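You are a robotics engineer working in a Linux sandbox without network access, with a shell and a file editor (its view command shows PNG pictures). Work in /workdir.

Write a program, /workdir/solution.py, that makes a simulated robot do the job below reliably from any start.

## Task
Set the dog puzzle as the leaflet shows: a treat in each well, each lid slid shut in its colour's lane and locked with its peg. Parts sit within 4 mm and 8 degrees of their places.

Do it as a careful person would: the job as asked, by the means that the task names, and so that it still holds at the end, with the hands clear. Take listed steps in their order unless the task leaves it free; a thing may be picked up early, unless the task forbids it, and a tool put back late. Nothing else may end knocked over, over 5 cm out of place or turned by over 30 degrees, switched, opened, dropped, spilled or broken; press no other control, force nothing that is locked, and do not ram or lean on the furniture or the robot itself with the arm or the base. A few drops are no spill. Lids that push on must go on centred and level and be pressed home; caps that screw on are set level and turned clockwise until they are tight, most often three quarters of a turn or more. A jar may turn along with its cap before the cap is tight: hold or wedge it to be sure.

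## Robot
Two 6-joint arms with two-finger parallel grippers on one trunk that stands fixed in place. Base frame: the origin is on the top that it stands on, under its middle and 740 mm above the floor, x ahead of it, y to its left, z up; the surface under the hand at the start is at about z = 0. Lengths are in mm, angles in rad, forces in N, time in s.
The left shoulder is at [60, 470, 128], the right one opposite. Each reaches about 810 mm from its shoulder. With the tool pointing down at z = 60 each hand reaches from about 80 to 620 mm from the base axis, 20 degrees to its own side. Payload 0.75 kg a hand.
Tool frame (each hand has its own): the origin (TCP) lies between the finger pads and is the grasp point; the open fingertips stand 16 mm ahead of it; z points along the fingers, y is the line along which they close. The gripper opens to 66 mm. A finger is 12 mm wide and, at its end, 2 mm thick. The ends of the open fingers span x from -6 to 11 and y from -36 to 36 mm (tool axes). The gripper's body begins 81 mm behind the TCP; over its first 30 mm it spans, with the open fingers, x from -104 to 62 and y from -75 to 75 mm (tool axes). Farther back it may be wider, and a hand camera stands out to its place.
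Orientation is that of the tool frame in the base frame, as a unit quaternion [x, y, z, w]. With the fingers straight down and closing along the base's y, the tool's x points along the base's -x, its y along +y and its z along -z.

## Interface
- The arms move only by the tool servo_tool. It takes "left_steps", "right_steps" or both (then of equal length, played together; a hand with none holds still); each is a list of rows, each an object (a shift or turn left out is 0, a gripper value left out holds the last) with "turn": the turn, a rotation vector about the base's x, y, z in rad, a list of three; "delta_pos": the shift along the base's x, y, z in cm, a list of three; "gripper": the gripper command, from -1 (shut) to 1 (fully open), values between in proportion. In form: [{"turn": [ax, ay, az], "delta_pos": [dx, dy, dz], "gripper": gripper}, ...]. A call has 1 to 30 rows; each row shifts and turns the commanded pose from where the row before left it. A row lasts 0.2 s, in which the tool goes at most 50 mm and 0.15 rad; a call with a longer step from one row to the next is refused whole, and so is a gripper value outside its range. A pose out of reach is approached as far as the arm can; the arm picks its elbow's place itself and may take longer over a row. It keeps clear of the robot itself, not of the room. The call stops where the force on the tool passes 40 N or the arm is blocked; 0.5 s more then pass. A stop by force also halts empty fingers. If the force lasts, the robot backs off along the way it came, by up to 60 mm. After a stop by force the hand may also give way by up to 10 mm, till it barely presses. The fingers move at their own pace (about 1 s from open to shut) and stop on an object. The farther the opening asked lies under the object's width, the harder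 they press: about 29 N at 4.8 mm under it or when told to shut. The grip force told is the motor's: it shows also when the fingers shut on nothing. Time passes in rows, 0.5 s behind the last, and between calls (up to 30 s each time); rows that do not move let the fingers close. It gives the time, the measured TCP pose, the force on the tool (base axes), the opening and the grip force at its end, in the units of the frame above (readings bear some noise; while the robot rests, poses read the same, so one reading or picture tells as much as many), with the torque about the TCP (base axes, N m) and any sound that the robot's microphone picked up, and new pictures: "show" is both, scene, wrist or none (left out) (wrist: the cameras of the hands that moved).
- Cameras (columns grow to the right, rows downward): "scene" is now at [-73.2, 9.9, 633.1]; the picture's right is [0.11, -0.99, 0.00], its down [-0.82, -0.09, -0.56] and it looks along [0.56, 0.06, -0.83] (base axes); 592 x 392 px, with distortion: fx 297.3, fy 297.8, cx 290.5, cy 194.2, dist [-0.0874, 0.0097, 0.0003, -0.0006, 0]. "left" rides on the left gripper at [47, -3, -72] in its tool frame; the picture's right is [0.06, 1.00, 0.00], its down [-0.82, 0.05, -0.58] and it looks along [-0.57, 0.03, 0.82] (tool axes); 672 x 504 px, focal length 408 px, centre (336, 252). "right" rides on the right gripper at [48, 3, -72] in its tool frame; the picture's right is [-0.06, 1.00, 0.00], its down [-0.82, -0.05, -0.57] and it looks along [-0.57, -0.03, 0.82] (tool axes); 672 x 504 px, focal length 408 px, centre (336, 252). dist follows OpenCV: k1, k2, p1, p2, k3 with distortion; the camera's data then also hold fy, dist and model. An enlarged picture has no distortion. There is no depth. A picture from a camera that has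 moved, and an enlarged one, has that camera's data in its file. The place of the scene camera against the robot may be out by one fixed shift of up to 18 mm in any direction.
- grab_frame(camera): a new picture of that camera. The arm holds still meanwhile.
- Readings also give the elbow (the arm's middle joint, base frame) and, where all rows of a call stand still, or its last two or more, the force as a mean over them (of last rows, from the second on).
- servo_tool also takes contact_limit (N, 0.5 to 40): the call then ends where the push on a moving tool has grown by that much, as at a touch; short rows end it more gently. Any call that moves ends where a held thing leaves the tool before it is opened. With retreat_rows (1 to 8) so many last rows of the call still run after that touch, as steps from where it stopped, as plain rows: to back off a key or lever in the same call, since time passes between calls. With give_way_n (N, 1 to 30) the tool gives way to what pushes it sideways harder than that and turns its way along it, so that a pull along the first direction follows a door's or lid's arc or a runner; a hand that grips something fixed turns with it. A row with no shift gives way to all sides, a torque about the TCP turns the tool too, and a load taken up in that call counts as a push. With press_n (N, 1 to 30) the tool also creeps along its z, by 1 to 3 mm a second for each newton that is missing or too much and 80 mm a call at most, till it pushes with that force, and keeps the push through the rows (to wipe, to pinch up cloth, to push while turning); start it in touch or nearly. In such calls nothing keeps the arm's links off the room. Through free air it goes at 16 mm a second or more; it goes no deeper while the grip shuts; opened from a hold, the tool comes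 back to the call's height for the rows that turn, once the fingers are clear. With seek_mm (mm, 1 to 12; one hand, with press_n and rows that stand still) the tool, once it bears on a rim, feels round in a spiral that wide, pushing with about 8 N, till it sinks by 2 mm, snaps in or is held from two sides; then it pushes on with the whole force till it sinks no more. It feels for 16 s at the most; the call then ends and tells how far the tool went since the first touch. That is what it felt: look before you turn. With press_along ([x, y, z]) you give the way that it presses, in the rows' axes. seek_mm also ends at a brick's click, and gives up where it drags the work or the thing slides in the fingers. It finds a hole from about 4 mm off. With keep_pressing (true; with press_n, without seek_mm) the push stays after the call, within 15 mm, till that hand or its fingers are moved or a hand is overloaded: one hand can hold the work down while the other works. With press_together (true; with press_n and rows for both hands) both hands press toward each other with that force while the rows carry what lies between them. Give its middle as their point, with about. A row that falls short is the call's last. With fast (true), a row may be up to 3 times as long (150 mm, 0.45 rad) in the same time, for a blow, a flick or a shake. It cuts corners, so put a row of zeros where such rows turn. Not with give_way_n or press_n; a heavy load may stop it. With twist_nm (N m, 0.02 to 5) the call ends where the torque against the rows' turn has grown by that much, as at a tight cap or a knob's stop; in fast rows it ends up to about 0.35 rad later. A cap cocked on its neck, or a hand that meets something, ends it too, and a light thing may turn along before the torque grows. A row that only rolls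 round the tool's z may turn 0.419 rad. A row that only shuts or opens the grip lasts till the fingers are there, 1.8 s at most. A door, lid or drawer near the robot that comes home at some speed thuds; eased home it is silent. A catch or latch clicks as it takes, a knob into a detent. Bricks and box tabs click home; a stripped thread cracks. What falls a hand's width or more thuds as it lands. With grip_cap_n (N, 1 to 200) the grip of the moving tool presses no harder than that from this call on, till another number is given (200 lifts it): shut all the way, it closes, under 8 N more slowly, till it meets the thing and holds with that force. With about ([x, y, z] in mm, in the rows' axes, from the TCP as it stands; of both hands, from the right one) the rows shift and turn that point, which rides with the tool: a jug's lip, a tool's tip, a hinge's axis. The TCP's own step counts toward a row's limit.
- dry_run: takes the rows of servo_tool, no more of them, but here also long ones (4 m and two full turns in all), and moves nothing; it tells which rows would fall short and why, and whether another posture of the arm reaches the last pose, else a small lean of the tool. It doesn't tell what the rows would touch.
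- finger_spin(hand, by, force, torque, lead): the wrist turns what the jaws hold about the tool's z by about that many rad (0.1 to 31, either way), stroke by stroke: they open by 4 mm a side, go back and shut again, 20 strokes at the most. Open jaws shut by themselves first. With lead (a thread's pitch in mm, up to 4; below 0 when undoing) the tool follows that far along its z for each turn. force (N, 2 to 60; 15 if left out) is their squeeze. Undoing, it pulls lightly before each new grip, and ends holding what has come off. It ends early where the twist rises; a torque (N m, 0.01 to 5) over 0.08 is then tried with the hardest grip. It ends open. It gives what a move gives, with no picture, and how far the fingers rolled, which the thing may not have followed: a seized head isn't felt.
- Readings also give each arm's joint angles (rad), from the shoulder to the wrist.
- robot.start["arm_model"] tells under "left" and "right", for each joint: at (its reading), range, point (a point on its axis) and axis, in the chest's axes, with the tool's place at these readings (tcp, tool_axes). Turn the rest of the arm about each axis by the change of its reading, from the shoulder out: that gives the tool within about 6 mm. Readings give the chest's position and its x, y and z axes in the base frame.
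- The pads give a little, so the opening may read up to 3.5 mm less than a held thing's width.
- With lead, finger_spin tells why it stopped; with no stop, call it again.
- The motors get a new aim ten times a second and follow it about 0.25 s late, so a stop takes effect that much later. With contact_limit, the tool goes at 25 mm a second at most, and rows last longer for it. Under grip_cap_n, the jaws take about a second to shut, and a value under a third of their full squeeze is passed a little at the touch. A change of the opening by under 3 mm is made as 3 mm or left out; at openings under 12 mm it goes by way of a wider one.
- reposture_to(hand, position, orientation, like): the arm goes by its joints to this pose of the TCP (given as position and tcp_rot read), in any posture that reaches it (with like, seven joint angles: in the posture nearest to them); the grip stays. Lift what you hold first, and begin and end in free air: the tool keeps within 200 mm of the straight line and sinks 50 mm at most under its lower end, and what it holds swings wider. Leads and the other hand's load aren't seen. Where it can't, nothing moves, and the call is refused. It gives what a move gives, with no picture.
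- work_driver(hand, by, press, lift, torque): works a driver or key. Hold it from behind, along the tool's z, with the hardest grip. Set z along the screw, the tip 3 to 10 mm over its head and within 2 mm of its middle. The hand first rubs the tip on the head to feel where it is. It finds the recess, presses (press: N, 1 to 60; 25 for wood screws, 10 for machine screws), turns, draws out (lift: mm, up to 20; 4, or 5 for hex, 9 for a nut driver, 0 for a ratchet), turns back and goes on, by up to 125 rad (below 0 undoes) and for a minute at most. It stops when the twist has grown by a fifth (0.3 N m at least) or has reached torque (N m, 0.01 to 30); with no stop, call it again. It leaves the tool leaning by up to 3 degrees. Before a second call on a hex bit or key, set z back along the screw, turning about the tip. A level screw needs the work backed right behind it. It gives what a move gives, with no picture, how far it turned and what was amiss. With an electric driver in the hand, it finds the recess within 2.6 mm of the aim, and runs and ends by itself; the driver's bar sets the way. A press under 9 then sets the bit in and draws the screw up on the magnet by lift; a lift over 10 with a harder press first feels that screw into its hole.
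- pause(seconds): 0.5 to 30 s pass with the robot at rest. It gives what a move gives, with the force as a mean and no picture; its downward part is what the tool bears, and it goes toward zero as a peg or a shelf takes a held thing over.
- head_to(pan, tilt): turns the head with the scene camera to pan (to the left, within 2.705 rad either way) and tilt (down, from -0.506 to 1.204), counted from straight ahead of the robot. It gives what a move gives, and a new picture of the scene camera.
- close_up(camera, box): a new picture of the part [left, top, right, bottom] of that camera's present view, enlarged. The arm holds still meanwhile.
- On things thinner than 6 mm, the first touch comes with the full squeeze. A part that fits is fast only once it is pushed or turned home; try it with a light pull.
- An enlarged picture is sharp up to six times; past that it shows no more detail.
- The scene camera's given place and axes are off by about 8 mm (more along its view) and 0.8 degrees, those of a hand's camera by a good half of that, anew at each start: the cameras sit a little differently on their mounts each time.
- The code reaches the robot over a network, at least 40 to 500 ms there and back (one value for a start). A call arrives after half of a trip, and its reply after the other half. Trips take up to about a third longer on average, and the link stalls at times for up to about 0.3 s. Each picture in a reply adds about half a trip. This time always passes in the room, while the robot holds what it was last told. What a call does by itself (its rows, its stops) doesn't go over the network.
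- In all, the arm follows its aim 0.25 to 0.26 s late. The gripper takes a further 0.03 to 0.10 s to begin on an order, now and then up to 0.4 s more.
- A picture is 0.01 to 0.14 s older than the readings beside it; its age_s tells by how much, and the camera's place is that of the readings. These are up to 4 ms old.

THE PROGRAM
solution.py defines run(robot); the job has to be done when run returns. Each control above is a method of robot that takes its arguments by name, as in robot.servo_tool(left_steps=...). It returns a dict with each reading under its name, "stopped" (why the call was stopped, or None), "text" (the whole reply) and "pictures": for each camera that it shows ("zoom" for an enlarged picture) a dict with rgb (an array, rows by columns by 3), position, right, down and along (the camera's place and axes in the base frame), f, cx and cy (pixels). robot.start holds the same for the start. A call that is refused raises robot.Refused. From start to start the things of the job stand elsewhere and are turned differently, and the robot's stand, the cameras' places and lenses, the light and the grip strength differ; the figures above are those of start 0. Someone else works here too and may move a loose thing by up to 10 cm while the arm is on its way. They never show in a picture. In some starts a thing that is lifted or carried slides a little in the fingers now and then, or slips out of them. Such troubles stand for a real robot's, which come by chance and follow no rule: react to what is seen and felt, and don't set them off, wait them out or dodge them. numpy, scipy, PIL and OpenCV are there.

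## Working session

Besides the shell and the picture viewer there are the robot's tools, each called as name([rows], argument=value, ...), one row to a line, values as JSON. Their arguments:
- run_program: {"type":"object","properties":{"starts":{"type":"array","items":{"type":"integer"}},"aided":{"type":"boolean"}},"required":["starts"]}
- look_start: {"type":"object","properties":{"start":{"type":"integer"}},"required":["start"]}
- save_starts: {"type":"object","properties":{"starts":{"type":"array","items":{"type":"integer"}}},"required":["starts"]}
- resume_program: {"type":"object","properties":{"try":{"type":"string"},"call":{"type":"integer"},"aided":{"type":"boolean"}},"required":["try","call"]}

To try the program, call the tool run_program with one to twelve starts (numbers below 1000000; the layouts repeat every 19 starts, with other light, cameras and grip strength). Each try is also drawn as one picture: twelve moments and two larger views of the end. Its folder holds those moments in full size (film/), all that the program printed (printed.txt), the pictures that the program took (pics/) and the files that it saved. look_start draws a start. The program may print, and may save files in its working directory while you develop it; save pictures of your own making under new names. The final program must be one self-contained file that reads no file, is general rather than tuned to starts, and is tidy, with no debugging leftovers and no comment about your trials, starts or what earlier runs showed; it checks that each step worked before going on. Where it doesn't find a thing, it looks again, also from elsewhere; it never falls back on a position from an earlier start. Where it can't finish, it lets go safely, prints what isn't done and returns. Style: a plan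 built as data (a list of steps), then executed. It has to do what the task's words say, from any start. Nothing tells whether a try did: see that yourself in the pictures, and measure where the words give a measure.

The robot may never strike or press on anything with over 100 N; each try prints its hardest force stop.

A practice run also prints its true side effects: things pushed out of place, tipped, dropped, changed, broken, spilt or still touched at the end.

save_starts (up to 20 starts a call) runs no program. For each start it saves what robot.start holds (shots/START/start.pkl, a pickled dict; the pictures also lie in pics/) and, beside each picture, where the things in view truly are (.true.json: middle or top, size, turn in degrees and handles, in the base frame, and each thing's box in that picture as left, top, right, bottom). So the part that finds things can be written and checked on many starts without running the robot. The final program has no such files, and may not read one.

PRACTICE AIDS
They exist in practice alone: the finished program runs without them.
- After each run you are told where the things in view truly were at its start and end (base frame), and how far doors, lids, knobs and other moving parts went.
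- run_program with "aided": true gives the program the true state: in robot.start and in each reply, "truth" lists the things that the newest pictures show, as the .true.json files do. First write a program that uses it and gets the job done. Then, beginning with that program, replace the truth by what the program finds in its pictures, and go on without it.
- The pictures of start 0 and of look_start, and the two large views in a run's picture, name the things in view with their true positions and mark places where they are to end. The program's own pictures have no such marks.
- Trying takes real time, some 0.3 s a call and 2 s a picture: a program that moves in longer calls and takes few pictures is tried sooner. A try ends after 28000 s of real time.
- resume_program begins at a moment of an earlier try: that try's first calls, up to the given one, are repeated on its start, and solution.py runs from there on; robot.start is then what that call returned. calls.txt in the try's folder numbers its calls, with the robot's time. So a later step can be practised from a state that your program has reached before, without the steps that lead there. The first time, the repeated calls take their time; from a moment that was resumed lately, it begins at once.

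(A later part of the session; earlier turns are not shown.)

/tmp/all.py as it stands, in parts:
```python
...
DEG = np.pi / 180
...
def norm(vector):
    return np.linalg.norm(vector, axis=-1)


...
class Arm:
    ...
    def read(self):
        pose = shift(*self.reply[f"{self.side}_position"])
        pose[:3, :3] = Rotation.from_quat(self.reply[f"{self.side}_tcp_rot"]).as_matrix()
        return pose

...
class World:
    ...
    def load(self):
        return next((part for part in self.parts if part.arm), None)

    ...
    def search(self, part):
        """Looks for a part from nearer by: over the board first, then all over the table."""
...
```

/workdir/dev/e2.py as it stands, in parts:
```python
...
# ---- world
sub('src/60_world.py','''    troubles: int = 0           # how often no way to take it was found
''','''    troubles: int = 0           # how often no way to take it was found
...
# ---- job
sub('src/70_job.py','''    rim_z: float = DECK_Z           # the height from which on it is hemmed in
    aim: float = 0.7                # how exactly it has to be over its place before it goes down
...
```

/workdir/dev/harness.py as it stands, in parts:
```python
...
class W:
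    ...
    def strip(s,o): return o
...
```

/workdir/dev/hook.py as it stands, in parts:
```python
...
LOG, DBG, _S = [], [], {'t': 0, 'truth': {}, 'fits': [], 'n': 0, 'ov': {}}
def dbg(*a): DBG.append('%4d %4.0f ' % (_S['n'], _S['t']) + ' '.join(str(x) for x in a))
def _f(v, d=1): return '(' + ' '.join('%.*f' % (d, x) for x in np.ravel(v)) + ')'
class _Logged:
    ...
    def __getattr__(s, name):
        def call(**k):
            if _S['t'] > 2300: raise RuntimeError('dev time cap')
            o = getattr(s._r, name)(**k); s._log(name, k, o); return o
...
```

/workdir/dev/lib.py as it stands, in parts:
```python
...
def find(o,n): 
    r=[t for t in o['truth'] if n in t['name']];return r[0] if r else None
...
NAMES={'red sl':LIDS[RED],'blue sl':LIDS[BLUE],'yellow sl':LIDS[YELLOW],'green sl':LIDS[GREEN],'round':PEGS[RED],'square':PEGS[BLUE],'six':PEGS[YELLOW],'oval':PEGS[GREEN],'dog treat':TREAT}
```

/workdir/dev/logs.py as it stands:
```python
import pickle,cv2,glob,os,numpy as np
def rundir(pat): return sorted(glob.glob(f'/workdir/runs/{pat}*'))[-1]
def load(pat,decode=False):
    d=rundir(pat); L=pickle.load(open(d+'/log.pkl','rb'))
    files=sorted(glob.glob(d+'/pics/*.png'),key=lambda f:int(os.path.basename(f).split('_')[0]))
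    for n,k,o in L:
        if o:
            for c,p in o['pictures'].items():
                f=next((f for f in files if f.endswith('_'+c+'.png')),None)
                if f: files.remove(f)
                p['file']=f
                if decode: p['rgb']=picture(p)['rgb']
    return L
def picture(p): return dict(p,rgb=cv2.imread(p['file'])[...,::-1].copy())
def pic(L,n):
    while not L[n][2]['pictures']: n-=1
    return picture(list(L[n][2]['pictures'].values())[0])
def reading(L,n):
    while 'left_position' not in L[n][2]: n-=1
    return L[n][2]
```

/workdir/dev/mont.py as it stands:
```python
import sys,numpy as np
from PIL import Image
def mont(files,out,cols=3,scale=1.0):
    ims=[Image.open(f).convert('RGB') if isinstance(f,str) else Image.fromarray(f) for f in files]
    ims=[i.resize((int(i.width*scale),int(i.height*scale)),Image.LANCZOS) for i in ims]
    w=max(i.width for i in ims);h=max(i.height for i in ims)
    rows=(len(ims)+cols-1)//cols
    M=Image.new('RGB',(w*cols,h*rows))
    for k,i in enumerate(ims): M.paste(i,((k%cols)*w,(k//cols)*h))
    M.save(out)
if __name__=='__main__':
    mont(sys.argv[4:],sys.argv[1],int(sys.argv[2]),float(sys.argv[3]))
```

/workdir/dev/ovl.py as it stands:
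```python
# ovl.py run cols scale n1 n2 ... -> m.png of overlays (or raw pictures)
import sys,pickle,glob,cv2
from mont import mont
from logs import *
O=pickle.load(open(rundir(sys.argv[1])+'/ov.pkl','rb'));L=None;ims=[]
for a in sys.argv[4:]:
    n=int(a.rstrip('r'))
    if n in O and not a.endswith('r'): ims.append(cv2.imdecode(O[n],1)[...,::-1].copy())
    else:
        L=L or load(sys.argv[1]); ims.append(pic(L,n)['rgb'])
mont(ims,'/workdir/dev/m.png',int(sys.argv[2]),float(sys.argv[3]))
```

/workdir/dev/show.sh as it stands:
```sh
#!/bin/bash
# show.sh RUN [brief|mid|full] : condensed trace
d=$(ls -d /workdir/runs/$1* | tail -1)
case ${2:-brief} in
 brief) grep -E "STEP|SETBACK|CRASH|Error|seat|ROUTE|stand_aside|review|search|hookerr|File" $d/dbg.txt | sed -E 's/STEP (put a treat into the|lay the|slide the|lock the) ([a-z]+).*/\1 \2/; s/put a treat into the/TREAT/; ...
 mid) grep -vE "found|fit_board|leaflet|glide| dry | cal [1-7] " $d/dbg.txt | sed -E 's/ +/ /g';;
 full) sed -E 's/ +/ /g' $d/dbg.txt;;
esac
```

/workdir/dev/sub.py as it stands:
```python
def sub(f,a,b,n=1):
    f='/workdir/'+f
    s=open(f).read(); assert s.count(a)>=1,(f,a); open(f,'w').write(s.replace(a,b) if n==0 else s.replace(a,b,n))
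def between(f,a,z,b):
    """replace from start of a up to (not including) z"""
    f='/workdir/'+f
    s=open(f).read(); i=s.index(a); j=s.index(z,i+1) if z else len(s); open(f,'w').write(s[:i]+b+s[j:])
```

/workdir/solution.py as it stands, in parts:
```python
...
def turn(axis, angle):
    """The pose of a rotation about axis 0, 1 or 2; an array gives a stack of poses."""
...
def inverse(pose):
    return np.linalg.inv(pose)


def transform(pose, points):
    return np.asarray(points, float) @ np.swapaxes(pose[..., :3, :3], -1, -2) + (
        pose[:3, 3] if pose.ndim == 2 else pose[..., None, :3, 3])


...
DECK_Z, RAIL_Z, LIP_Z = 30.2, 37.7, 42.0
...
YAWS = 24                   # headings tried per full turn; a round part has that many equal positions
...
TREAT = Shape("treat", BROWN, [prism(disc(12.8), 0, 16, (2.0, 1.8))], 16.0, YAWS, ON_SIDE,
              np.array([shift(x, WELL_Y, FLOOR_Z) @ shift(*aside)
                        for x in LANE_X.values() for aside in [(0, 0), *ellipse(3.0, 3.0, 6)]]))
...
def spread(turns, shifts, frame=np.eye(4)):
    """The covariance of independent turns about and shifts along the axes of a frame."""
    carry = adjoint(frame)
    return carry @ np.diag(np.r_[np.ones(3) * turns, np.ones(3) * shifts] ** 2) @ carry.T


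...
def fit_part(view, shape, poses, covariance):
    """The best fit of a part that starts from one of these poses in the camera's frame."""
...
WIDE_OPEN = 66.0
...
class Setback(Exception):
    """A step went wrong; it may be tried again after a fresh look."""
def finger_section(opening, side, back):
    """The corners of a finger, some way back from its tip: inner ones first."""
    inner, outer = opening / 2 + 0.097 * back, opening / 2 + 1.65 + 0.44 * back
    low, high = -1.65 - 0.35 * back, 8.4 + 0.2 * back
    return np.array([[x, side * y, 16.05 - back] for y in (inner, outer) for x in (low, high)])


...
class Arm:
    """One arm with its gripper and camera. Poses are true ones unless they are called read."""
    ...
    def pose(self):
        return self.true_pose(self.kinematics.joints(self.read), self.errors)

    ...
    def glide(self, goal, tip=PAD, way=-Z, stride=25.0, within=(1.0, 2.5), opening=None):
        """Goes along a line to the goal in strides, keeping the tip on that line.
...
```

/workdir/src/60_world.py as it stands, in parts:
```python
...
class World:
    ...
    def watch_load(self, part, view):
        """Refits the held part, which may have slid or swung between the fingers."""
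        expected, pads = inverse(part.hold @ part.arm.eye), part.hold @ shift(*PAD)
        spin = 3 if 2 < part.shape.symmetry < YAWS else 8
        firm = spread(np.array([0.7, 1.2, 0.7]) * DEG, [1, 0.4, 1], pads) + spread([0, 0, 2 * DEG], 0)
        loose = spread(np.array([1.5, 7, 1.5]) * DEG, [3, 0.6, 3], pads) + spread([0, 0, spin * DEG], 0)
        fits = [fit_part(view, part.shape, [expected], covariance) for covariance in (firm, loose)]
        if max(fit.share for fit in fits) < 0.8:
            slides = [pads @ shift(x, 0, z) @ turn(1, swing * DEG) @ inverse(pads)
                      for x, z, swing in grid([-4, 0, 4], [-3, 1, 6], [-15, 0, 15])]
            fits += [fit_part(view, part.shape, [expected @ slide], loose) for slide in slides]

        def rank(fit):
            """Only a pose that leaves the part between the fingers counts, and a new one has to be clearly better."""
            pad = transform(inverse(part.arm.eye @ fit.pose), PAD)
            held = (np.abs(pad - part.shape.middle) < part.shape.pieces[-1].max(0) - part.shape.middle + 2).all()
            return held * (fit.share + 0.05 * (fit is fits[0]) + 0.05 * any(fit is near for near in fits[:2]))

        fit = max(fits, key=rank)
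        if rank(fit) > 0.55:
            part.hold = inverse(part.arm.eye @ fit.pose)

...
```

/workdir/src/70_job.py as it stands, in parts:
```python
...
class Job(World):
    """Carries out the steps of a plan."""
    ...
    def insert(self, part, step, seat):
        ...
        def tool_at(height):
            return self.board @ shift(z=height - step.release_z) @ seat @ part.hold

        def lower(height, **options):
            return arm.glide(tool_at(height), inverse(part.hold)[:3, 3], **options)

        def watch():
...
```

```bash
cd /workdir/dev; cat > t14.py <<'EOF'
import glob,pickle,re,numpy as np
from lib import *
def tl(h):
    a=np.arange(0,40,.5); return a[np.argmin(abs(16*np.cos(a*DEG)+26*np.sin(a*DEG)-h))]
for d in sorted(glob.glob('/workdir/runs/01[4-9]_*')+glob.glob('/workdir/runs/02*')):
    D=open(d+'/dbg.txt').read().split('\n'); L=pickle.load(open(d+'/log.pkl','rb')); step=''; row=[]
    for l in D:
        if not l.strip() or not l.split()[0].isdigit(): continue
        n=int(l.split()[0])
        if 'STEP' in l:
            if row: print(d[-8:],pl,' | '.join(row))
            step=l; row=[]
        if 'treat' not in step: continue
        if ' plan ' in l: pl=re.search(r'lean (\S+)',l)[1]
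        if ' load ' in l and 'truth' in L[n][2]:
            o=L[n][2]
            est=np.array(re.search(r'side \S+ \((.*?)\)',l)[1].split(),float)
            T=min([t for t in o['truth'] if 'dog treat' in t['name']],key=lambda t:norm(np.array(t['centre'][:2])-est[:2]))
            row.append('%d %s ln%s est%s tr%.0f'%(n,' '.join(re.findall(r'\d+/\d+',l)[:2]),re.search(r'lean (\S+)',l)[1],re.search(r' t(\d\S*)',l)[1],tl(T['foot_top_z'][1]-T['foot_top_z'][0])))
print(T)
EOF
python t14.py
```

```text
_start11 -0 44 104/107 104/107 ln0.3 est1.0 tr2 | 46 105/107 105/107 ln0.7 est2.2 tr2
_start11 -0 72 104/105 103/104 ln-0.5 est0.3 tr0 | 74 100/105 100/104 ln-0.2 est4.1 tr7 | 78 96/105 98/105 ln-0.0 est0.4 tr2
_start11 10 102 103/106 105/106 ln9.7 est0.1 tr0 | 104 102/106 103/106 ln9.8 est4.3 tr4 | 109 99/106 94/106 ln9.8 est1.1 tr2
_start11 -0 137 103/105 104/105 ln-0.3 est1.1 tr2 | 139 100/105 100/105 ln-0.0 est3.8 tr4 | 144 96/104 100/105 ln0.3 est1.0 tr0
_start11 -0 167 105/107 104/107 ln0.3 est0.9 tr2 | 169 96/108 101/108 ln0.3 est3.6 tr4 | 174 98/108 91/107 ln0.6 est0.6 tr0
4_start5 -0 42 94/108 97/108 ln-0.0 est0.7 tr0 | 45 103/108 105/108 ln0.4 est3.3 tr4
4_start5 -10 74 89/101 95/102 ln-5.8 est4.7 tr2 | 76 94/102 94/103 ln-5.4 est2.0 tr4 | 81 87/102 93/103 ln-5.5 est0.9 tr4
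4_start5 -10 102 90/103 100/105 ln-4.5 est5.9 tr0 | 104 99/104 100/105 ln-4.3 est1.2 tr7 | 108 98/104 98/104 ln-4.3 est0.7 tr7
4_start5 -0 130 99/105 103/106 ln0.9 est0.8 tr0 | 133 101/106 103/105 ln1.2 est4.0 tr7 | 138 100/106 100/105 ln1.6 est0.8 tr2
4_start5 -0 159 99/105 100/106 ln0.9 est0.6 tr2 | 161 94/105 93/106 ln1.2 est1.2 tr2 | 165 95/105 98/105 ln1.5 est0.2 tr2
4_start7 -0 45 95/105 104/106 ln4.7 est4.7 tr0 | 47 86/105 88/106 ln4.9 est1.6 tr7
4_start7 -20 74 82/102 99/105 ln-15.0 est5.1 tr2 | 76 102/105 103/105 ln-15.0 est2.7 tr2 | 81 87/104 89/102 ln-15.2 est0.5 tr4
4_start7 -0 101 91/104 101/105 ln3.9 est4.7 tr0 | 103 100/105 100/105 ln4.0 est1.7 tr2
4_start7 -0 134 83/100 87/103 ln-0.4 est0.3 tr2 | 136 81/103 84/104 ln-0.4 est2.6 tr2 | 140 71/103 75/103 ln-0.2 est0.9 tr2
4_start7 -0 162 103/107 108/108 ln0.6 est1.1 tr2 | 164 88/109 97/111 ln3.0 est3.7 tr2
4_start7 -0 191 88/104 93/105 ln-0.6 est0.1 tr0 | 194 89/104 98/103 ln5.4 est6.9 tr4 | 199 89/105 91/104 ln5.5 est1.2 tr7
4_start7 -0 221 92/103 103/104 ln4.3 est5.3 tr0 | 223 98/104 97/104 ln4.3 est1.3 tr4
4_start7 -0 249 89/105 93/106 ln-0.5 est0.0 tr0 | 252 103/103 104/104 ln-0.1 est4.4 tr7 | 257 92/103 93/104 ln0.0 est0.8 tr0
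_start27 -0 44 94/106 101/106 ln5.9 est5.1 tr0 | 47 100/108 101/106 ln6.5 est3.1 tr7 | 52 102/107 100/108 ln6.6 est1.0 tr7
_start27 -0 73 101/104 103/104 ln0.5 est1.0 tr2 | 76 90/103 96/104 ln0.7 est3.1 tr2 | 81 81/104 85/104 ln0.8 est0.3 tr2
_start27 -10 102 97/105 100/106 ln-9.5 est1.3 tr2 | 104 99/105 96/106 ln-9.0 est1.8 tr2 | 108 100/105 103/107 ln-8.5 est1.0 tr2
_start27 -20 129 86/102 97/102 ln-15.6 est5.0 tr0 | 131 89/102 91/102 ln-15.3 est1.0 tr4 | 135 95/102 96/102 ln-15.4 est0.5 tr4
_start28 -0 42 103/107 106/107 ln0.4 est0.7 tr2 | 44 90/108 91/107 ln0.5 est2.0 tr2 | 49 88/108 89/107 ln0.4 est0.8 tr0
_start28 -0 70 87/106 94/107 ln5.1 est4.5 tr2 | 73 95/105 95/105 ln5.1 est3.2 tr10 | 78 87/105 92/106 ln5.1 est0.7 tr7
_start28 -0 103 93/104 99/102 ln3.1 est3.3 tr2 | 106 85/102 89/103 ln3.1 est3.5 tr4 | 111 85/103 87/102 ln3.2 est0.3 tr4
_start28 -0 139 96/106 100/105 ln0.6 est0.5 tr0 | 141 89/106 84/106 ln0.7 est1.2 tr2 | 146 103/106 101/106 ln1.0 est1.0 tr2
_start29 -0 46 96/104 98/105 ln0.6 est0.5 tr2 | 49 98/104 102/104 ln1.0 est3.4 tr4
_start29 -0 76 98/109 101/109 ln-0.1 est0.5 tr0 | 78 102/109 106/109 ln0.1 est4.5 tr4 | 83 90/108 92/107 ln0.2 est0.2 tr2
_start29 -10 108 102/102 104/104 ln-9.9 est1.6 tr2 | 110 80/102 84/103 ln-9.3 est1.5 tr2 | 114 98/103 99/103 ln-8.8 est0.6 tr2
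_start29 -0 137 98/103 97/103 ln0.2 est0.8 tr2 | 139 96/102 96/103 ln0.4 est3.4 tr4 | 144 93/103 97/103 ln0.7 est0.8 tr2
_start29 -0 164 93/103 100/104 ln6.3 est5.3 tr2 | 167 103/104 102/103 ln6.3 est3.2 tr12 | 172 96/104 96/102 ln6.2 est0.3 tr7
_start33 -0 50 104/110 104/110 ln0.9 est0.9 tr0 | 53 102/110 103/110 ln1.1 est2.7 tr4
_start33 -0 79 102/104 104/105 ln-0.5 est0.7 tr0 | 81 76/104 84/104 ln2.8 est5.1 tr4 | 85 97/105 97/104 ln2.8 est0.6 tr2
_start33 -10 107 84/106 99/106 ln-4.4 est6.8 tr2 | 109 98/106 98/107 ln-4.1 est1.1 tr7 | 112 100/106 101/106 ln-4.4 est0.9 tr10
_start33 -0 135 99/103 107/107 ln0.8 est0.6 tr0 | 138 80/104 85/105 ln0.6 est2.6 tr4 | 143 78/103 86/104 ln3.0 est2.0 tr2
_start33 -0 167 100/110 99/111 ln0.7 est1.6 tr2 | 169 99/111 100/111 ln0.8 est2.7 tr2 | 173 85/111 88/110 ln0.8 est0.5 tr0
_start34 -0 48 99/107 106/108 ln5.7 est6.6 tr2 | 50 96/107 103/108 ln6.1 est2.0 tr4 | 55 90/107 91/108 ln6.1 est0.5 tr7
_start34 -0 77 106/106 107/107 ln0.4 est0.5 tr2 | 79 104/106 105/106 ln0.7 est1.2 tr2 | 82 81/106 97/120 ln0.8 est0.3 tr2
_start34 -20 106 88/104 95/105 ln-15.1 est5.4 tr0 | 108 100/105 99/105 ln-15.0 est0.9 tr2 | 112 97/105 95/105 ln-15.1 est0.6 tr4
_start34 -0 133 107/107 107/107 ln-0.1 est1.2 tr2 | 135 100/107 102/107 ln0.2 est1.4 tr2
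_start34 -0 163 104/108 100/108 ln-0.4 est0.3 tr2 | 165 92/109 91/109 ln-0.4 est1.6 tr2 | 170 89/106 89/107 ln-0.1 est0.2 tr2
_start22 -0 45 104/110 105/109 ln0.2 est0.2 tr0 | 48 106/110 102/109 ln0.5 est3.7 tr4
_start22 -0 75 102/105 105/106 ln-0.2 est0.3 tr0 | 79 92/107 91/107 ln-0.0 est3.5 tr7 | 84 103/107 99/106 ln0.2 est0.6 tr4
_start22 -0 105 98/107 100/106 ln0.2 est0.3 tr2 | 107 102/105 105/107 ln0.6 est0.8 tr2
_start22 -0 134 100/104 103/105 ln0.8 est0.7 tr0 | 138 96/104 93/105 ln1.0 est3.7 tr4 | 144 88/105 89/105 ln1.1 est0.8 tr2
_start22 -20 165 98/107 104/107 ln-14.7 est5.0 tr2 | 167 98/107 99/108 ln-14.4 est1.7 tr4 | 171 103/107 103/108 ln-14.4 est0.3 tr7
_start22 -0 193 104/106 107/108 ln0.5 est0.4 tr0 | 195 94/108 94/109 ln0.6 est1.0 tr0 | 199 92/108 92/106 ln0.7 est0.3 tr0
_start25 -0 44 101/108 105/107 ln0.5 est1.4 tr2 | 46 104/108 107/108 ln0.9 est1.8 tr0
_start25 -0 77 96/107 96/109 ln-0.5 est1.5 tr2 | 79 95/107 98/108 ln-0.2 est4.7 tr4 | 84 96/108 96/108 ln-0.2 est0.3 tr0
_start25 10 105 99/110 101/110 ln10.2 est1.1 tr2 | 107 96/110 97/110 ln10.0 est3.4 tr4 | 112 99/110 101/108 ln9.9 est0.8 tr0
_start25 -0 132 103/107 106/107 ln0.9 est1.0 tr2 | 134 91/106 97/106 ln4.8 est4.8 tr2 | 139 104/107 104/107 ln4.9 est0.1 tr4
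_start25 -0 166 91/106 86/108 ln0.2 est1.1 tr2 | 168 94/106 95/106 ln0.4 est0.8 tr0 | 172 98/106 99/106 ln0.7 est1.0 tr0
_start35 -0 47 102/106 93/106 ln0.8 est0.5 tr0 | 49 92/103 98/104 ln1.1 est1.2 tr0 | 54 101/104 103/104 ln1.4 est1.4 tr2
_start35 -10 78 99/105 100/106 ln-10.2 est1.1 tr0 | 80 94/106 101/105 ln-5.4 est5.3 tr2 | 85 100/106 102/105 ln-5.8 est0.6 tr4
_start35 -0 105 98/105 105/105 ln4.7 est5.8 tr0 | 107 102/104 105/106 ln4.8 est2.6 tr2
_start35 -0 133 96/105 97/106 ln0.7 est0.3 tr0 | 136 90/108 89/107 ln0.8 est4.5 tr7 | 141 88/107 88/107 ln1.0 est0.4 tr0
_start35 -0 168 99/111 101/112 ln-0.5 est2.1 tr2 | 170 97/111 97/111 ln-0.2 est3.0 tr2
_start35 -0 197 97/102 98/102 ln0.8 est0.5 tr0 | 199 82/102 83/102 ln0.9 est1.1 tr2 | 203 73/102 81/102 ln1.1 est0.4 tr2
_start36 -0 46 97/106 101/106 ln0.2 est0.6 tr0 | 48 94/106 97/106 ln0.5 est1.2 tr2 | 53 89/106 87/105 ln0.7 est0.5 tr2
_start36 -10 75 93/104 100/105 ln-4.8 est5.5 tr2 | 77 97/105 95/105 ln-4.8 est2.1 tr4 | 84 90/105 85/105 ln-5.0 est0.6 tr4
_start36 -0 109 101/102 103/104 ln0.1 est0.8 tr0 | 112 93/104 93/105 ln0.3 est3.3 tr4
_start36 -0 140 94/106 91/107 ln-0.5 est0.3 tr0 | 142 92/107 85/107 ln-0.4 est2.1 tr4 | 147 78/106 85/106 ln-0.4 est1.0 tr2
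_start36 -0 170 64/103 73/104 ln0.9 est0.4 tr0 | 173 101/104 103/103 ln1.3 est3.2 tr4
_start36 -20 204 84/97 94/98 ln-15.9 est4.6 tr2 | 206 95/97 97/99 ln-15.9 est2.9 tr2 | 211 72/97 74/97 ln-15.9 est0.4 tr2
_start37 -0 47 106/112 109/112 ln1.0 est0.9 tr2 | 49 106/113 106/112 ln1.3 est3.6 tr4 | 54 109/113 113/113 ln1.4 est0.9 tr2
_start37 10 77 92/106 100/107 ln11.2 est2.0 tr2 | 79 82/105 109/110 ln19.9 est12.5 tr2 | 84 98/109 99/110 ln19.9 est0.4 tr14
_start37 -0 104 100/105 102/105 ln0.8 est0.6 tr0 | 107 90/105 95/107 ln1.1 est3.0 tr4
_start37 -10 136 89/101 97/103 ln-3.9 est5.8 tr2 | 138 96/107 96/107 ln-4.1 est2.9 tr2 | 142 90/108 94/109 ln-4.3 est0.4 tr4
_start37 -0 163 99/110 107/110 ln4.3 est4.1 tr2 | 165 105/110 106/109 ln4.3 est2.7 tr7
_start37 -10 194 93/101 102/105 ln-5.0 est4.9 tr2 | 196 95/106 95/105 ln-4.9 est2.9 tr4 | 200 88/103 88/103 ln-5.0 est0.6 tr4
{'name': 'dog treat', 'centre': [355.0, 133.0, 60.0], 'size': [26.0, 26.0, 16.0], 'yaw': -59.0, 'tilt': 4, 'foot_top_z': [51.0, 69.0]}
```

```bash
cd /workdir/dev; cat > t15.py <<'EOF'
import glob,pickle,re,sys,numpy as np
from lib import *
for d in sorted(sum((glob.glob(f'/workdir/runs/{p}*') for p in sys.argv[1:]),[])):
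    D=open(d+'/dbg.txt').read().split('\n'); L=pickle.load(open(d+'/log.pkl','rb')); C=pickle.load(open(d+'/cases.pkl','rb')); row=[]; flag=0
    for l in D:
        if not l.strip() or not l.split()[0].isdigit(): continue
        n=int(l.split()[0])
        if 'STEP' in l:
            if row and flag: print(d[-8:],nm,pl,' | '.join(row))
            row=[]; flag=0; last=None
        if ' plan ' in l: pl=re.search(r'lean (\S+)',l)[1]
        if ' load ' in l and 'truth' in L[n][2]:
            nm=[c['shape'] for c in C if c['n']==n][0]
            if 'treat' in nm: continue
            key=[k for k,s in NAMES.items() if str(s)==nm][0]; T=find(L[n][2],key)
            if not T: continue
            est=float(re.search(r' t(\d\S*)',l)[1]); pad=np.array(re.search(r'pad \((.*?)\)',l)[1].split(),float); ln=float(re.search(r'lean (\S+)',l)[1])
            e=np.array(re.search(r'err\((.*?)\)',l)[1].split(),float)
            if abs(est-T.get('tilt',0))>2.6 or (last is not None and norm(np.r_[pad,ln]-last)>2.5): flag=1
            last=np.r_[pad,ln]
            row.append('%d pad%s ln%.0f est%.1f tr%s ez%.1f'%(n,np.round(pad).astype(int),ln,est,T.get('tilt',0),e[2]))
EOF
python t15.py 014 015 016
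```

```text
4_start5 red lid 10 189 pad[ 0  1 19] ln31 est22.3 tr22 ez15.1 | 191 pad[ 0  1 22] ln30 est1.5 tr1 ez1.0 | 195 pad[ 0  1 22] ln30 est0.5 tr0 ez-0.1
_start35 green lid -0 383 pad[ 1  0 17] ln1 est1.2 tr1 ez0.7 | 385 pad[ 1  0 27] ln-0 est2.1 tr2 ez1.2 | 389 pad[ 1  0 27] ln-0 est0.4 tr1 ez1.3
```

```bash
cd /workdir/runs; for d in */; do echo -n "$d:$(ls $d/pics 2>/dev/null | wc -l) "; done; echo; cat ../dev/logs.py; cd ../dev; python ovl.py 016_start37 3 0.66 75 77 79 84 136 194 2>&1 | tail -2
```

```text
002_start0/:0 003_start0/:0 004_start0/:0 005_start3/:0 005_start6/:0 006_start3/:0 006_start6/:0 007_start3/:0 007_start6/:0 008_start6/:0 009_start12/:0 010_start12/:0 011_start12/:0 012_start0/:0 012_start13/:0 013_start1/:0 013_start2/:0 013_start4/:0 013_start5/:0 014_start11/:0 014_start5/:0 014_start7/:0 015_start27/:0 015_start28/:0 015_start29/:0 015_start33/:0 015_start34/:0 016_start22/:0 016_start25/:0 016_start35/:0 016_start36/:0 016_start37/:0 
import pickle,cv2,glob,os,numpy as np
def rundir(pat): return sorted(glob.glob(f'/workdir/runs/{pat}*'))[-1]
def load(pat,decode=False):
    d=rundir(pat); L=pickle.load(open(d+'/log.pkl','rb'))
    files=sorted(glob.glob(d+'/pics/*.png'),key=lambda f:int(os.path.basename(f).split('_')[0]))
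    for n,k,o in L:
        if o:
            for c,p in o['pictures'].items():
                f=next((f for f in files if f.endswith('_'+c+'.png')),None)
                if f: files.remove(f)
                p['file']=f
                if decode: p['rgb']=picture(p)['rgb']
    return L
def picture(p): return dict(p,rgb=cv2.imread(p['file'])[...,::-1].copy())
def pic(L,n):
    while not L[n][2]['pictures']: n-=1
    return picture(list(L[n][2]['pictures'].values())[0])
def reading(L,n):
    while 'left_position' not in L[n][2]: n-=1
    return L[n][2]
                                      ~~~~~~~~~~~~~~~~~~~~~^^^^^^^^^^
TypeError: 'NoneType' object is not subscriptable
```

```bash
cd /workdir/dev; cat > ed.py <<'EOF'
from sub import *
W='src/60_world.py'; J='src/70_job.py'
between(W,'''        spin = 3 if 2 < part.shape.symmetry < YAWS else 8''','''            slides = [pads''','''        spin = 3 if 2 < part.shape.symmetry < YAWS else 8
        swing, enough = (1.2, 0.68) if part.shape is TREAT else (7, 0.8)    # a squat outline hardly shows a swing
        firm = spread(np.array([0.7, 1.2, 0.7]) * DEG, [1, 0.4, 1], pads) + spread([0, 0, 2 * DEG], 0)
        loose = spread(np.array([1.5, swing, 1.5]) * DEG, [3, 0.6, 3], pads) + spread([0, 0, spin * DEG], 0)
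        fits = [fit_part(view, part.shape, [expected], covariance) for covariance in (firm, loose)]
        if max(fit.share for fit in fits) < enough:
''')
sub(W,'''turn(1, swing * DEG) @ inverse(pads)
                      for x, z, swing in grid''','''turn(1, angle * DEG) @ inverse(pads)
                      for x, z, angle in grid''')
sub(J,'''            return arm.glide(tool_at(height), inverse(part.hold)[:3, 3], **options)
''','''            fingertips = transform(part.hold, finger_section(0, 1, 0))[:, 2].min()
            return arm.glide(tool_at(max(height, DECK_Z + 0.5 - fingertips)), inverse(part.hold)[:3, 3], **options)
''')
EOF
python ed.py
cat > fault.py <<'EOF'

# ---- practice-only: drop held parts on purpose
_DROPS = {'left': dict(treat=2, lid=3, peg=3)}
_init0 = Job.__init__
def _init(j, robot, plan):
    _init0(j, robot, plan); _S['job'] = j; _S['rng'] = np.random.default_rng(int(abs(robot.start['left_position'][0] * 10 + robot.start['right_position'][1] * 1000)))
Job.__init__ = _init
_play0 = Arm.play
def _play(arm, path, opening=None, **options):
    load, rng = _S['job'].load(), _S['rng']
    if load and load.arm is arm and opening is None and len(path) > 3 and _DROPS['left'][load.shape.kind] > 0 and load.troubles + getattr(load, 'drops', 0) < 1 and rng.random() < (0.3 if len(path) > 9 else 0.1):
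        rows = arm.rows(path); k = int(rng.integers(1, min(len(rows), 26)))
        rows = rows[:k + 3]; rows[k]['gripper'] = float(2 * (arm.opening + 10) / WIDE_OPEN - 1)
        _DROPS['left'][load.shape.kind] -= 1; load.drops = 1
        arm.robot.servo_tool(**{arm.side + '_steps': rows})
        arm.reply = arm.robot.servo_tool(**{arm.side + '_steps': [{'gripper': -1.0}]})
        dbg('SETBACK FAULT drop', load.shape, _f(arm.pose[:3, 3], 0)); arm.slack = np.zeros(6)
        raise Setback('practice drop')
    return _play0(arm, path, opening, **options)
Arm.play = _play
EOF
sed -i "s/_S\['t'\] > 2300/_S['t'] > 3600/" hook.py
cat > build.sh <<'EOF'
#!/bin/bash
# build.sh [final|fault]
cd /workdir
case "$1" in final) cat src/*.py;; fault) cat src/*.py dev/hook.py dev/fault.py;; *) cat src/*.py dev/hook.py;; esac > solution.py
python -c "import ast;ast.parse(open('/workdir/solution.py').read())" && wc -l solution.py
EOF
./build.sh fault
```

```text
2038 solution.py
```

run_program(starts=[38,39], aided=true)

```text
start 38: the program ran to its end; ended at 1371 s after 865 calls; force stops 0; side effects: none; picture: runs/017_start38/film.png
truly, at the start (base frame, mm): dog puzzle board middle [366.0, -55.0, 21.0], turned -100.0 degrees; dog treat middle [376.0, -308.0, 12.0], turned -124.0 degrees; red sliding lid middle [547.0, 329.0, 16.0], turned 119.0 degrees; round peg middle [95.0, -77.0, 26.0], turned -64.0 degrees; dog treat middle [343.0, -358.0, 12.0], turned -124.0 degrees; blue sliding lid middle [135.0, 270.0, 16.0], turned -102.0 degrees; square peg middle [296.0, 231.0, 26.0], turned -22.0 degrees; dog treat middle [426.0, -341.0, 12.0], turned -124.0 degrees; yellow sliding lid middle [178.0, -65.0, 16.0], turned -33.0 degrees; six-sided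 peg middle [135.0, -152.0, 26.0], turned 75.0 degrees; dog treat middle [392.0, -391.0, 12.0], turned -124.0 degrees; green sliding lid middle [194.0, 104.0, 16.0], turned 29.0 degrees; oval peg middle [386.0, 209.0, 26.0], turned -101.0 degrees; leaflet middle [646.0, 12.0, 133.0], turned -97.0 degrees; treat dish middle [384.0, -349.0, 4.0], turned -124.0 degrees
truly, at the end (base frame, mm): dog puzzle board middle [366.0, -54.0, 21.0], turned -99.0 degrees; red sliding lid middle [432.0, 51.0, 46.0], turned -99.0 degrees; round peg middle [382.0, 58.0, 36.0], turned -41.0 degrees; blue sliding lid middle [421.0, -24.0, 46.0], turned 81.0 degrees; square peg middle [371.0, -17.0, 36.0], turned 171.0 degrees; yellow sliding lid middle [410.0, -98.0, 46.0], turned 81.0 degrees; six-sided peg middle [360.0, -91.0, 36.0], turned -159.0 degrees; green sliding lid middle [399.0, -171.0, 46.0], turned 81.0 degrees; oval peg middle [349.0, -165.0, 36.0], turned 81.0 degrees; treat dish middle [384.0, -349.0, 4.0], turned -124.0 degrees
While trying to put a treat into the red lane's well: practice drop.
While trying to put a treat into the red lane's well: practice drop.
While trying to put a treat into the red lane's well: the fingers do not get down round the dog treat.
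While trying to put a treat into the red lane's well: the right arm stopped: out of reach.
While looking again: the right arm stopped: out of reach.
While looking again: the right arm stopped: out of reach.
While looking again: the right arm stopped: out of reach.
While trying to lay the blue lid into its lane: practice drop.
While trying to lay the yellow lid into its lane: practice drop.
While trying to lay the green lid into its lane: practice drop.
While trying to lock the red lid with its peg: practice drop.
While trying to lock the blue lid with its peg: practice drop.
While trying to lock the blue lid with its peg: the blue peg cannot be set the way it is held now.
While trying to lock the yellow lid with its peg: practice drop.
The puzzle is set.

start 39: the program ran to its end; ended at 1461 s after 960 calls; force stops 0; side effects: none; picture: runs/017_start39/film.png
truly, at the start (base frame, mm): dog puzzle board middle [325.0, 127.0, 21.0], turned -89.0 degrees; dog treat middle [333.0, -144.0, 12.0], turned -59.0 degrees; red sliding lid middle [207.0, 349.0, 16.0], turned 61.0 degrees; round peg middle [148.0, -213.0, 26.0], turned 40.0 degrees; dog treat middle [364.0, -196.0, 12.0], turned -59.0 degrees; blue sliding lid middle [384.0, 376.0, 16.0], turned -124.0 degrees; square peg middle [311.0, 399.0, 26.0], turned 78.0 degrees; dog treat middle [385.0, -113.0, 12.0], turned -59.0 degrees; yellow sliding lid middle [133.0, 172.0, 16.0], turned 20.0 degrees; six-sided peg middle [436.0, -288.0, 26.0], turned 102.0 degrees; dog treat middle [415.0, -165.0, 12.0], turned -59.0 degrees; green sliding lid middle [439.0, 488.0, 16.0], turned -81.0 degrees; oval peg middle [217.0, 528.0, 26.0], turned 107.0 degrees; treat dish middle [374.0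, -155.0, 4.0], turned -59.0 degrees; leaflet middle [569.0, 204.0, 133.0], turned -96.0 degrees
truly, at the end (base frame, mm): dog puzzle board middle [324.0, 128.0, 21.0], turned -89.0 degrees; red sliding lid middle [372.0, 241.0, 46.0], turned -89.0 degrees; round peg middle [320.0, 240.0, 36.0], turned 69.0 degrees; blue sliding lid middle [373.0, 167.0, 46.0], turned -89.0 degrees; square peg middle [323.0, 166.0, 36.0], turned -178.0 degrees; yellow sliding lid middle [375.0, 92.0, 46.0], turned 91.0 degrees; six-sided peg middle [324.0, 91.0, 36.0], turned -29.0 degrees; green sliding lid middle [377.0, 16.0, 46.0], turned -89.0 degrees; oval peg middle [326.0, 16.0, 36.0], turned -89.0 degrees; leaflet middle [569.0, 204.0, 133.0], turned -96.0 degrees; treat dish middle [374.0, -155.0, 4.0], turned -59.0 degrees
While trying to put a treat into the red lane's well: practice drop.
While trying to put a treat into the red lane's well: practice drop.
While trying to lay the blue lid into its lane: practice drop.
While trying to lay the blue lid into its lane: the blue lid is in the board already.
While trying to slide the blue lid shut: it does not lie in its lane.
While trying to lay the yellow lid into its lane: practice drop.
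While trying to lay the green lid into its lane: practice drop.
While trying to lock the red lid with its peg: practice drop.
While trying to lock the blue lid with its peg: practice drop.
While trying to lock the yellow lid with its peg: practice drop.
While trying to lock the green lid with its peg: no hand can take the green peg where it lies.
While trying to lock the green lid with its peg: no hand can take the green peg where it lies.
While trying to lock the green lid with its peg: no hand can take the green peg where it lies.
While trying to lock the green lid with its peg: no hand can take the green peg where it lies.
While trying to lock the green lid with its peg: no hand can take the green peg where it lies.
The puzzle is set.
```

```bash
cd /workdir/dev; ./show.sh 017_start38 full | awk '/STEP put a treat into the red/,/STEP put a treat into the blue/' | grep -v "found.* \(lid\|peg\)\|leaflet\|fit_board" | cut -c1-250 | head -100
```

```text
 32 88 STEP put a treat into the red lane's well
 32 88 plan right lean 10 span 406
 34 93 part 98/104 98/104 (381.7 -305.0 6.3) h0.3 t0.0 err(5.7 3.0 2.3)4.3
 34 93 plan right lean 10 span 404
 38 100 glide (0.1 0.2 -55.4) (3.6 -0.3 -27.6 2.1) (-0.1 -0.2 -9.6 2.5) (0.5 0.0 -1.8 2.9) z36 F(0 0 3)
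 39 100 part 143/146 143/146 (381.3 -304.6 6.5) h0.1 t0.0 err(5.3 3.4 2.5)4.1
 39 100 glide (0.1 0.5 -5.6) z32 F(0 0 3)
 41 103 glide (0.1 0.5 -19.6) (-0.4 0.3 -9.2 2.5) (-0.1 1.0 -0.4 2.9) z18 F(1 -0 3)
 42 105 grip 0.0 -> 24.6 4.2
 44 107 load 98/109 98/109 pad (-0.9 0.4 12.5) lean 10.5 side -0.1 (383.5 -303.9 82.0) h0.1 t0.9 err(5.5 3.1 1.0)4.1
 44 107 stand_aside
 46 115 SETBACK FAULT drop dog treat (387 -266 112)
 46 115 SETBACK stand_aside practice drop
 46 115 recover
 47 116 grip 0.0 -> 0.0 8.8
 50 120 scene board (373.0 -51.8 0.0) h-99.6 t0.0 err(7.0 3.2 0.0)0.4
 51 122 found dog treat (388.7 -302.7 0.0) h0.0 t0.0 err(9.7 0.3 -4.0)6.0
 51 122 found dog treat (402.6 -391.0 0.0) h0.0 t0.0 err(10.6 -0.0 -4.0)4.0
 51 122 found dog treat (435.9 -341.5 0.0) h0.0 t0.0 err(9.9 -0.5 -4.0)4.0
 51 122 found dog treat (351.9 -358.0 0.0) h0.0 t0.0 err(8.9 0.0 -4.0)4.0
 51 122 STEP put a treat into the red lane's well
 51 122 plan right lean 10 span 409
 53 129 part 99/103 99/103 (384.6 -299.9 6.1) h0.2 t0.0 err(5.6 3.1 2.1)6.2
 53 129 plan right lean 10 span 408
 57 136 glide (0.7 1.4 -55.1) (1.8 0.1 -26.9 2.8) (0.0 -0.5 -9.7 2.4) (-0.6 -0.1 -2.4 2.7) z36 F(1 1 3)
 58 136 part 145/145 145/145 (384.5 -300.1 6.3) h2.1 t0.0 err(5.5 2.9 2.3)-6.9
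 59 137 glide (-0.7 -0.3 -6.2) (1.0 0.3 0.4 2.6) z32 F(0 1 3)
 62 140 glide (1.0 0.3 -13.6) (-0.3 0.0 -5.2 3.1) (-1.0 -0.1 0.4 3.1) (-0.1 -0.5 0.6 2.9) z18 F(1 0 3)
 63 143 grip 0.0 -> 24.2 5.3
 65 145 load 99/105 101/105 pad (-0.9 0.4 11.1) lean 10.9 side 0.1 (385.3 -298.8 81.4) h1.1 t0.8 err(5.3 3.2 1.4)6.1
 65 145 stand_aside
 67 154 SETBACK FAULT drop dog treat (275 -70 108)
 67 154 SETBACK stand_aside practice drop
 67 154 recover
 68 155 grip 0.0 -> 0.0 9.8
 71 161 scene board (373.0 -51.8 0.0) h-99.6 t0.0 err(7.0 3.2 0.0)0.4
 72 163 found dog treat (345.2 -160.1 34.2) h0.0 t0.0 err(0.2 2.9 15.2)5.0
 72 163 found dog treat (436.6 -341.6 0.0) h0.0 t0.0 err(10.6 -0.6 -4.0)4.0
 72 163 found dog treat (402.6 -391.0 0.0) h0.0 t0.0 err(10.6 0.0 -4.0)4.0
 72 163 found dog treat (351.9 -358.0 0.0) h0.0 t0.0 err(8.9 0.0 -4.0)4.0
 72 163 STEP put a treat into the red lane's well
 74 170 board 277/314 111/176 213/375 (373.1 -51.6 0.3) h-99.6 t0.0 err(7.1 3.4 0.3)0.4
 74 170 part 52/92 63/91 seat (110.0 -5.9 31.0) h101.1 t3.8 true(110.0 -1.9 19.0)
 74 170 plan right lean -0 span 451
 76 176 board 501/545 306/469 271/411 (372.9 -51.8 0.0) h-99.6 t0.0 err(6.9 3.2 0.0)0.4
 76 176 part 87/130 94/134 seat (111.3 -3.5 32.8) h99.4 t1.7 true(110.0 -1.9 19.0)
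 76 176 plan right lean -0 span 442
 79 182 glide (-0.3 0.0 -29.0) (1.4 1.2 -9.7 2.1) (1.6 0.6 -0.1 0.8) z63 F(-2 -3 1)
 80 182 board 315/365 182/268 187/308 (372.7 -52.1 0.7) h-99.6 t0.1 err(6.7 2.9 0.7)0.4
 80 182 part 92/150 110/148 seat (114.0 -11.0 43.3) h108.1 t113.4 true(110.0 -1.9 19.0)
 87 192 glide (-2.8 0.2 -6.4) (-1.7 -1.9 -10.7 4.9) (0.9 -1.9 -4.7 4.4) (1.7 -1.1 -3.1 0.8) (1.9 -0.6 -3.0 5.4) (2.0 -2.1 -3.1 6.7) (1.9 -1.1 -2.7 3.9) (1.7 -0.6 -2.5 3.3) z57 F(-8 -4 3)
 89 195 glide (1.7 -0.6 -16.8) (3.1 -5.5 -11.9 22.1) z42 F(-8 -1 13)
 89 195 SETBACK set_part the fingers do not get down round the dog treat
 89 195 recover
 90 197 ROUTE tight right 2 (-4.9 -4.9 184.8)
 94 210 scene board (374.2 -52.8 0.0) h-98.9 t0.0 err(6.2 3.2 0.0)0.1
 95 212 found dog treat (349.2 -164.8 34.2) h0.0 t0.0 err(2.2 2.2 14.2)-5.0
 95 212 found dog treat (436.6 -341.6 0.0) h0.0 t0.0 err(10.6 -0.6 -4.0)4.0
 95 212 found dog treat (402.6 -391.0 0.0) h0.0 t0.0 err(10.6 -0.0 -4.0)4.0
 95 212 found dog treat (351.9 -358.0 0.0) h0.0 t0.0 err(8.9 0.0 -4.0)4.0
 95 212 STEP put a treat into the red lane's well
 97 219 board 259/297 105/164 202/364 (374.0 -52.8 0.5) h-98.8 t0.0 err(6.0 3.2 0.5)0.2
 97 219 part 72/93 65/94 seat (113.3 -5.3 36.5) h97.0 t1.4 true(112.9 -3.4 20.0)
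 97 219 plan right lean 10 span 413
 99 226 board 124/141 20/35 91/268 (373.8 -52.6 -0.2) h-99.0 t0.0 err(5.8 3.4 -0.2)0.0
 99 226 part 87/125 74/126 seat (111.8 -4.0 34.1) h99.3 t6.8 true(112.9 -3.4 20.0)
 99 226 plan right lean 10 span 436
 102 231 glide (1.4 1.9 -31.9) (2.5 1.2 -10.4 2.7) (0.1 0.0 -2.9 3.2) z65 F(0 -0 3)
 103 231 board 85/109 3/29 62/194 (374.0 -52.5 0.3) h-98.9 t0.0 err(6.0 3.5 0.3)0.1
 103 231 part 82/142 86/143 seat (118.4 -6.6 40.3) h161.4 t77.5 true(112.9 -3.4 20.0)
 107 242 SETBACK nudge the right arm stopped: out of reach
 107 242 glide (2.0 3.0 -9.5) (17.2 10.6 -1.0 6.6) (20.8 17.3 4.9 6.4) (23.5 21.2 8.1 4.2) (23.4 21.2 8.3 4.0) z59 F(4 2 4)
 107 242 recover
 108 243 SETBACK nudge the right arm stopped: out of reach
 109 244 SETBACK nudge the right arm stopped: out of reach
 110 244 SETBACK nudge the right arm stopped: out of reach
 110 244 STEP put a treat into the red lane's well
 110 244 ROUTE tight right 1 (-5.6 -6.1 63.1)
 112 248 board 245/270 78/135 195/387 (373.6 -52.6 0.1) h-98.8 t0.1 err(5.6 3.4 0.1)0.2
 112 248 part 54/93 59/91 seat (108.8 -0.5 32.3) h99.4 t6.5 true(109.6 -1.9 21.0)
 112 248 plan right lean -10 span 416
 115 258 board 419/465 225/453 215/361 (374.4 -53.1 0.2) h-99.0 t0.1 err(6.4 2.9 0.2)0.0
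 115 258 part 105/131 103/131 seat (110.3 -1.3 32.1) h100.0 t4.0 true(109.6 -1.9 21.0)
 115 258 plan right lean -10 span 427
 118 264 glide (0.2 0.4 -30.3) (3.6 1.1 -11.7 3.4) (-0.6 -0.5 -2.8 3.0) z63 F(1 -0 3)
 119 264 board 266/309 136/259 149/259 (374.3 -53.1 0.4) h-99.1 t0.2 err(6.3 2.9 0.4)-0.1
 119 264 part 120/154 121/154 seat (109.7 -1.2 31.8) h101.4 t2.3 true(109.6 -1.9 21.0)
 120 265 glide (-0.5 -0.8 -6.7) (0.5 -0.5 -0.1 3.2) z59 F(-0 1 3)
 122 268 glide (0.5 -0.5 -14.9) (0.7 -0.3 -5.6 2.9) (0.0 0.0 -0.3 3.9) z44 F(1 0 4)
 123 269 grip 0.0 -> 26.5 3.7
 125 271 load 71/113 84/114 pad (-0.0 -2.0 12.6) lean -9.4 side -0.2 (357.3 -157.1 80.6) h3.8 t2.8 err(6.3 4.9 8.6)-0.2
 125 271 stand_aside
 127 278 load 84/114 89/114 pad (0.2 -2.4 13.5) lean -9.4 side -0.2 (195.5 28.2 85.6) h14.3 t1.7 err(6.5 5.2 6.6)-0.7
 131 283 glide (-5.5 1.8 -75.6) (-0.8 3.4 -48.6 3.0) (0.8 -1.1 -24.5 3.1) (-0.1 0.2 -8.6 3.4) (-0.5 0.8 -1.1 2.7) z10 F(1 -0 3)
 134 287 glide (-0.5 0.8 -13.1) (1.0 1.1 -6.2 2.3) (1.9 -3.6 -2.2 5.6) (2.4 -1.2 -1.0 4.4) z-2 F(-1 -0 4)
 135 288 grip 32.0 -> 32.0 0.1
 138 292 review
 138 292 STEP put a treat into the red lane's well
 140 299 dry every row is in reach
 140 299 plan left lean 10 span 505
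```

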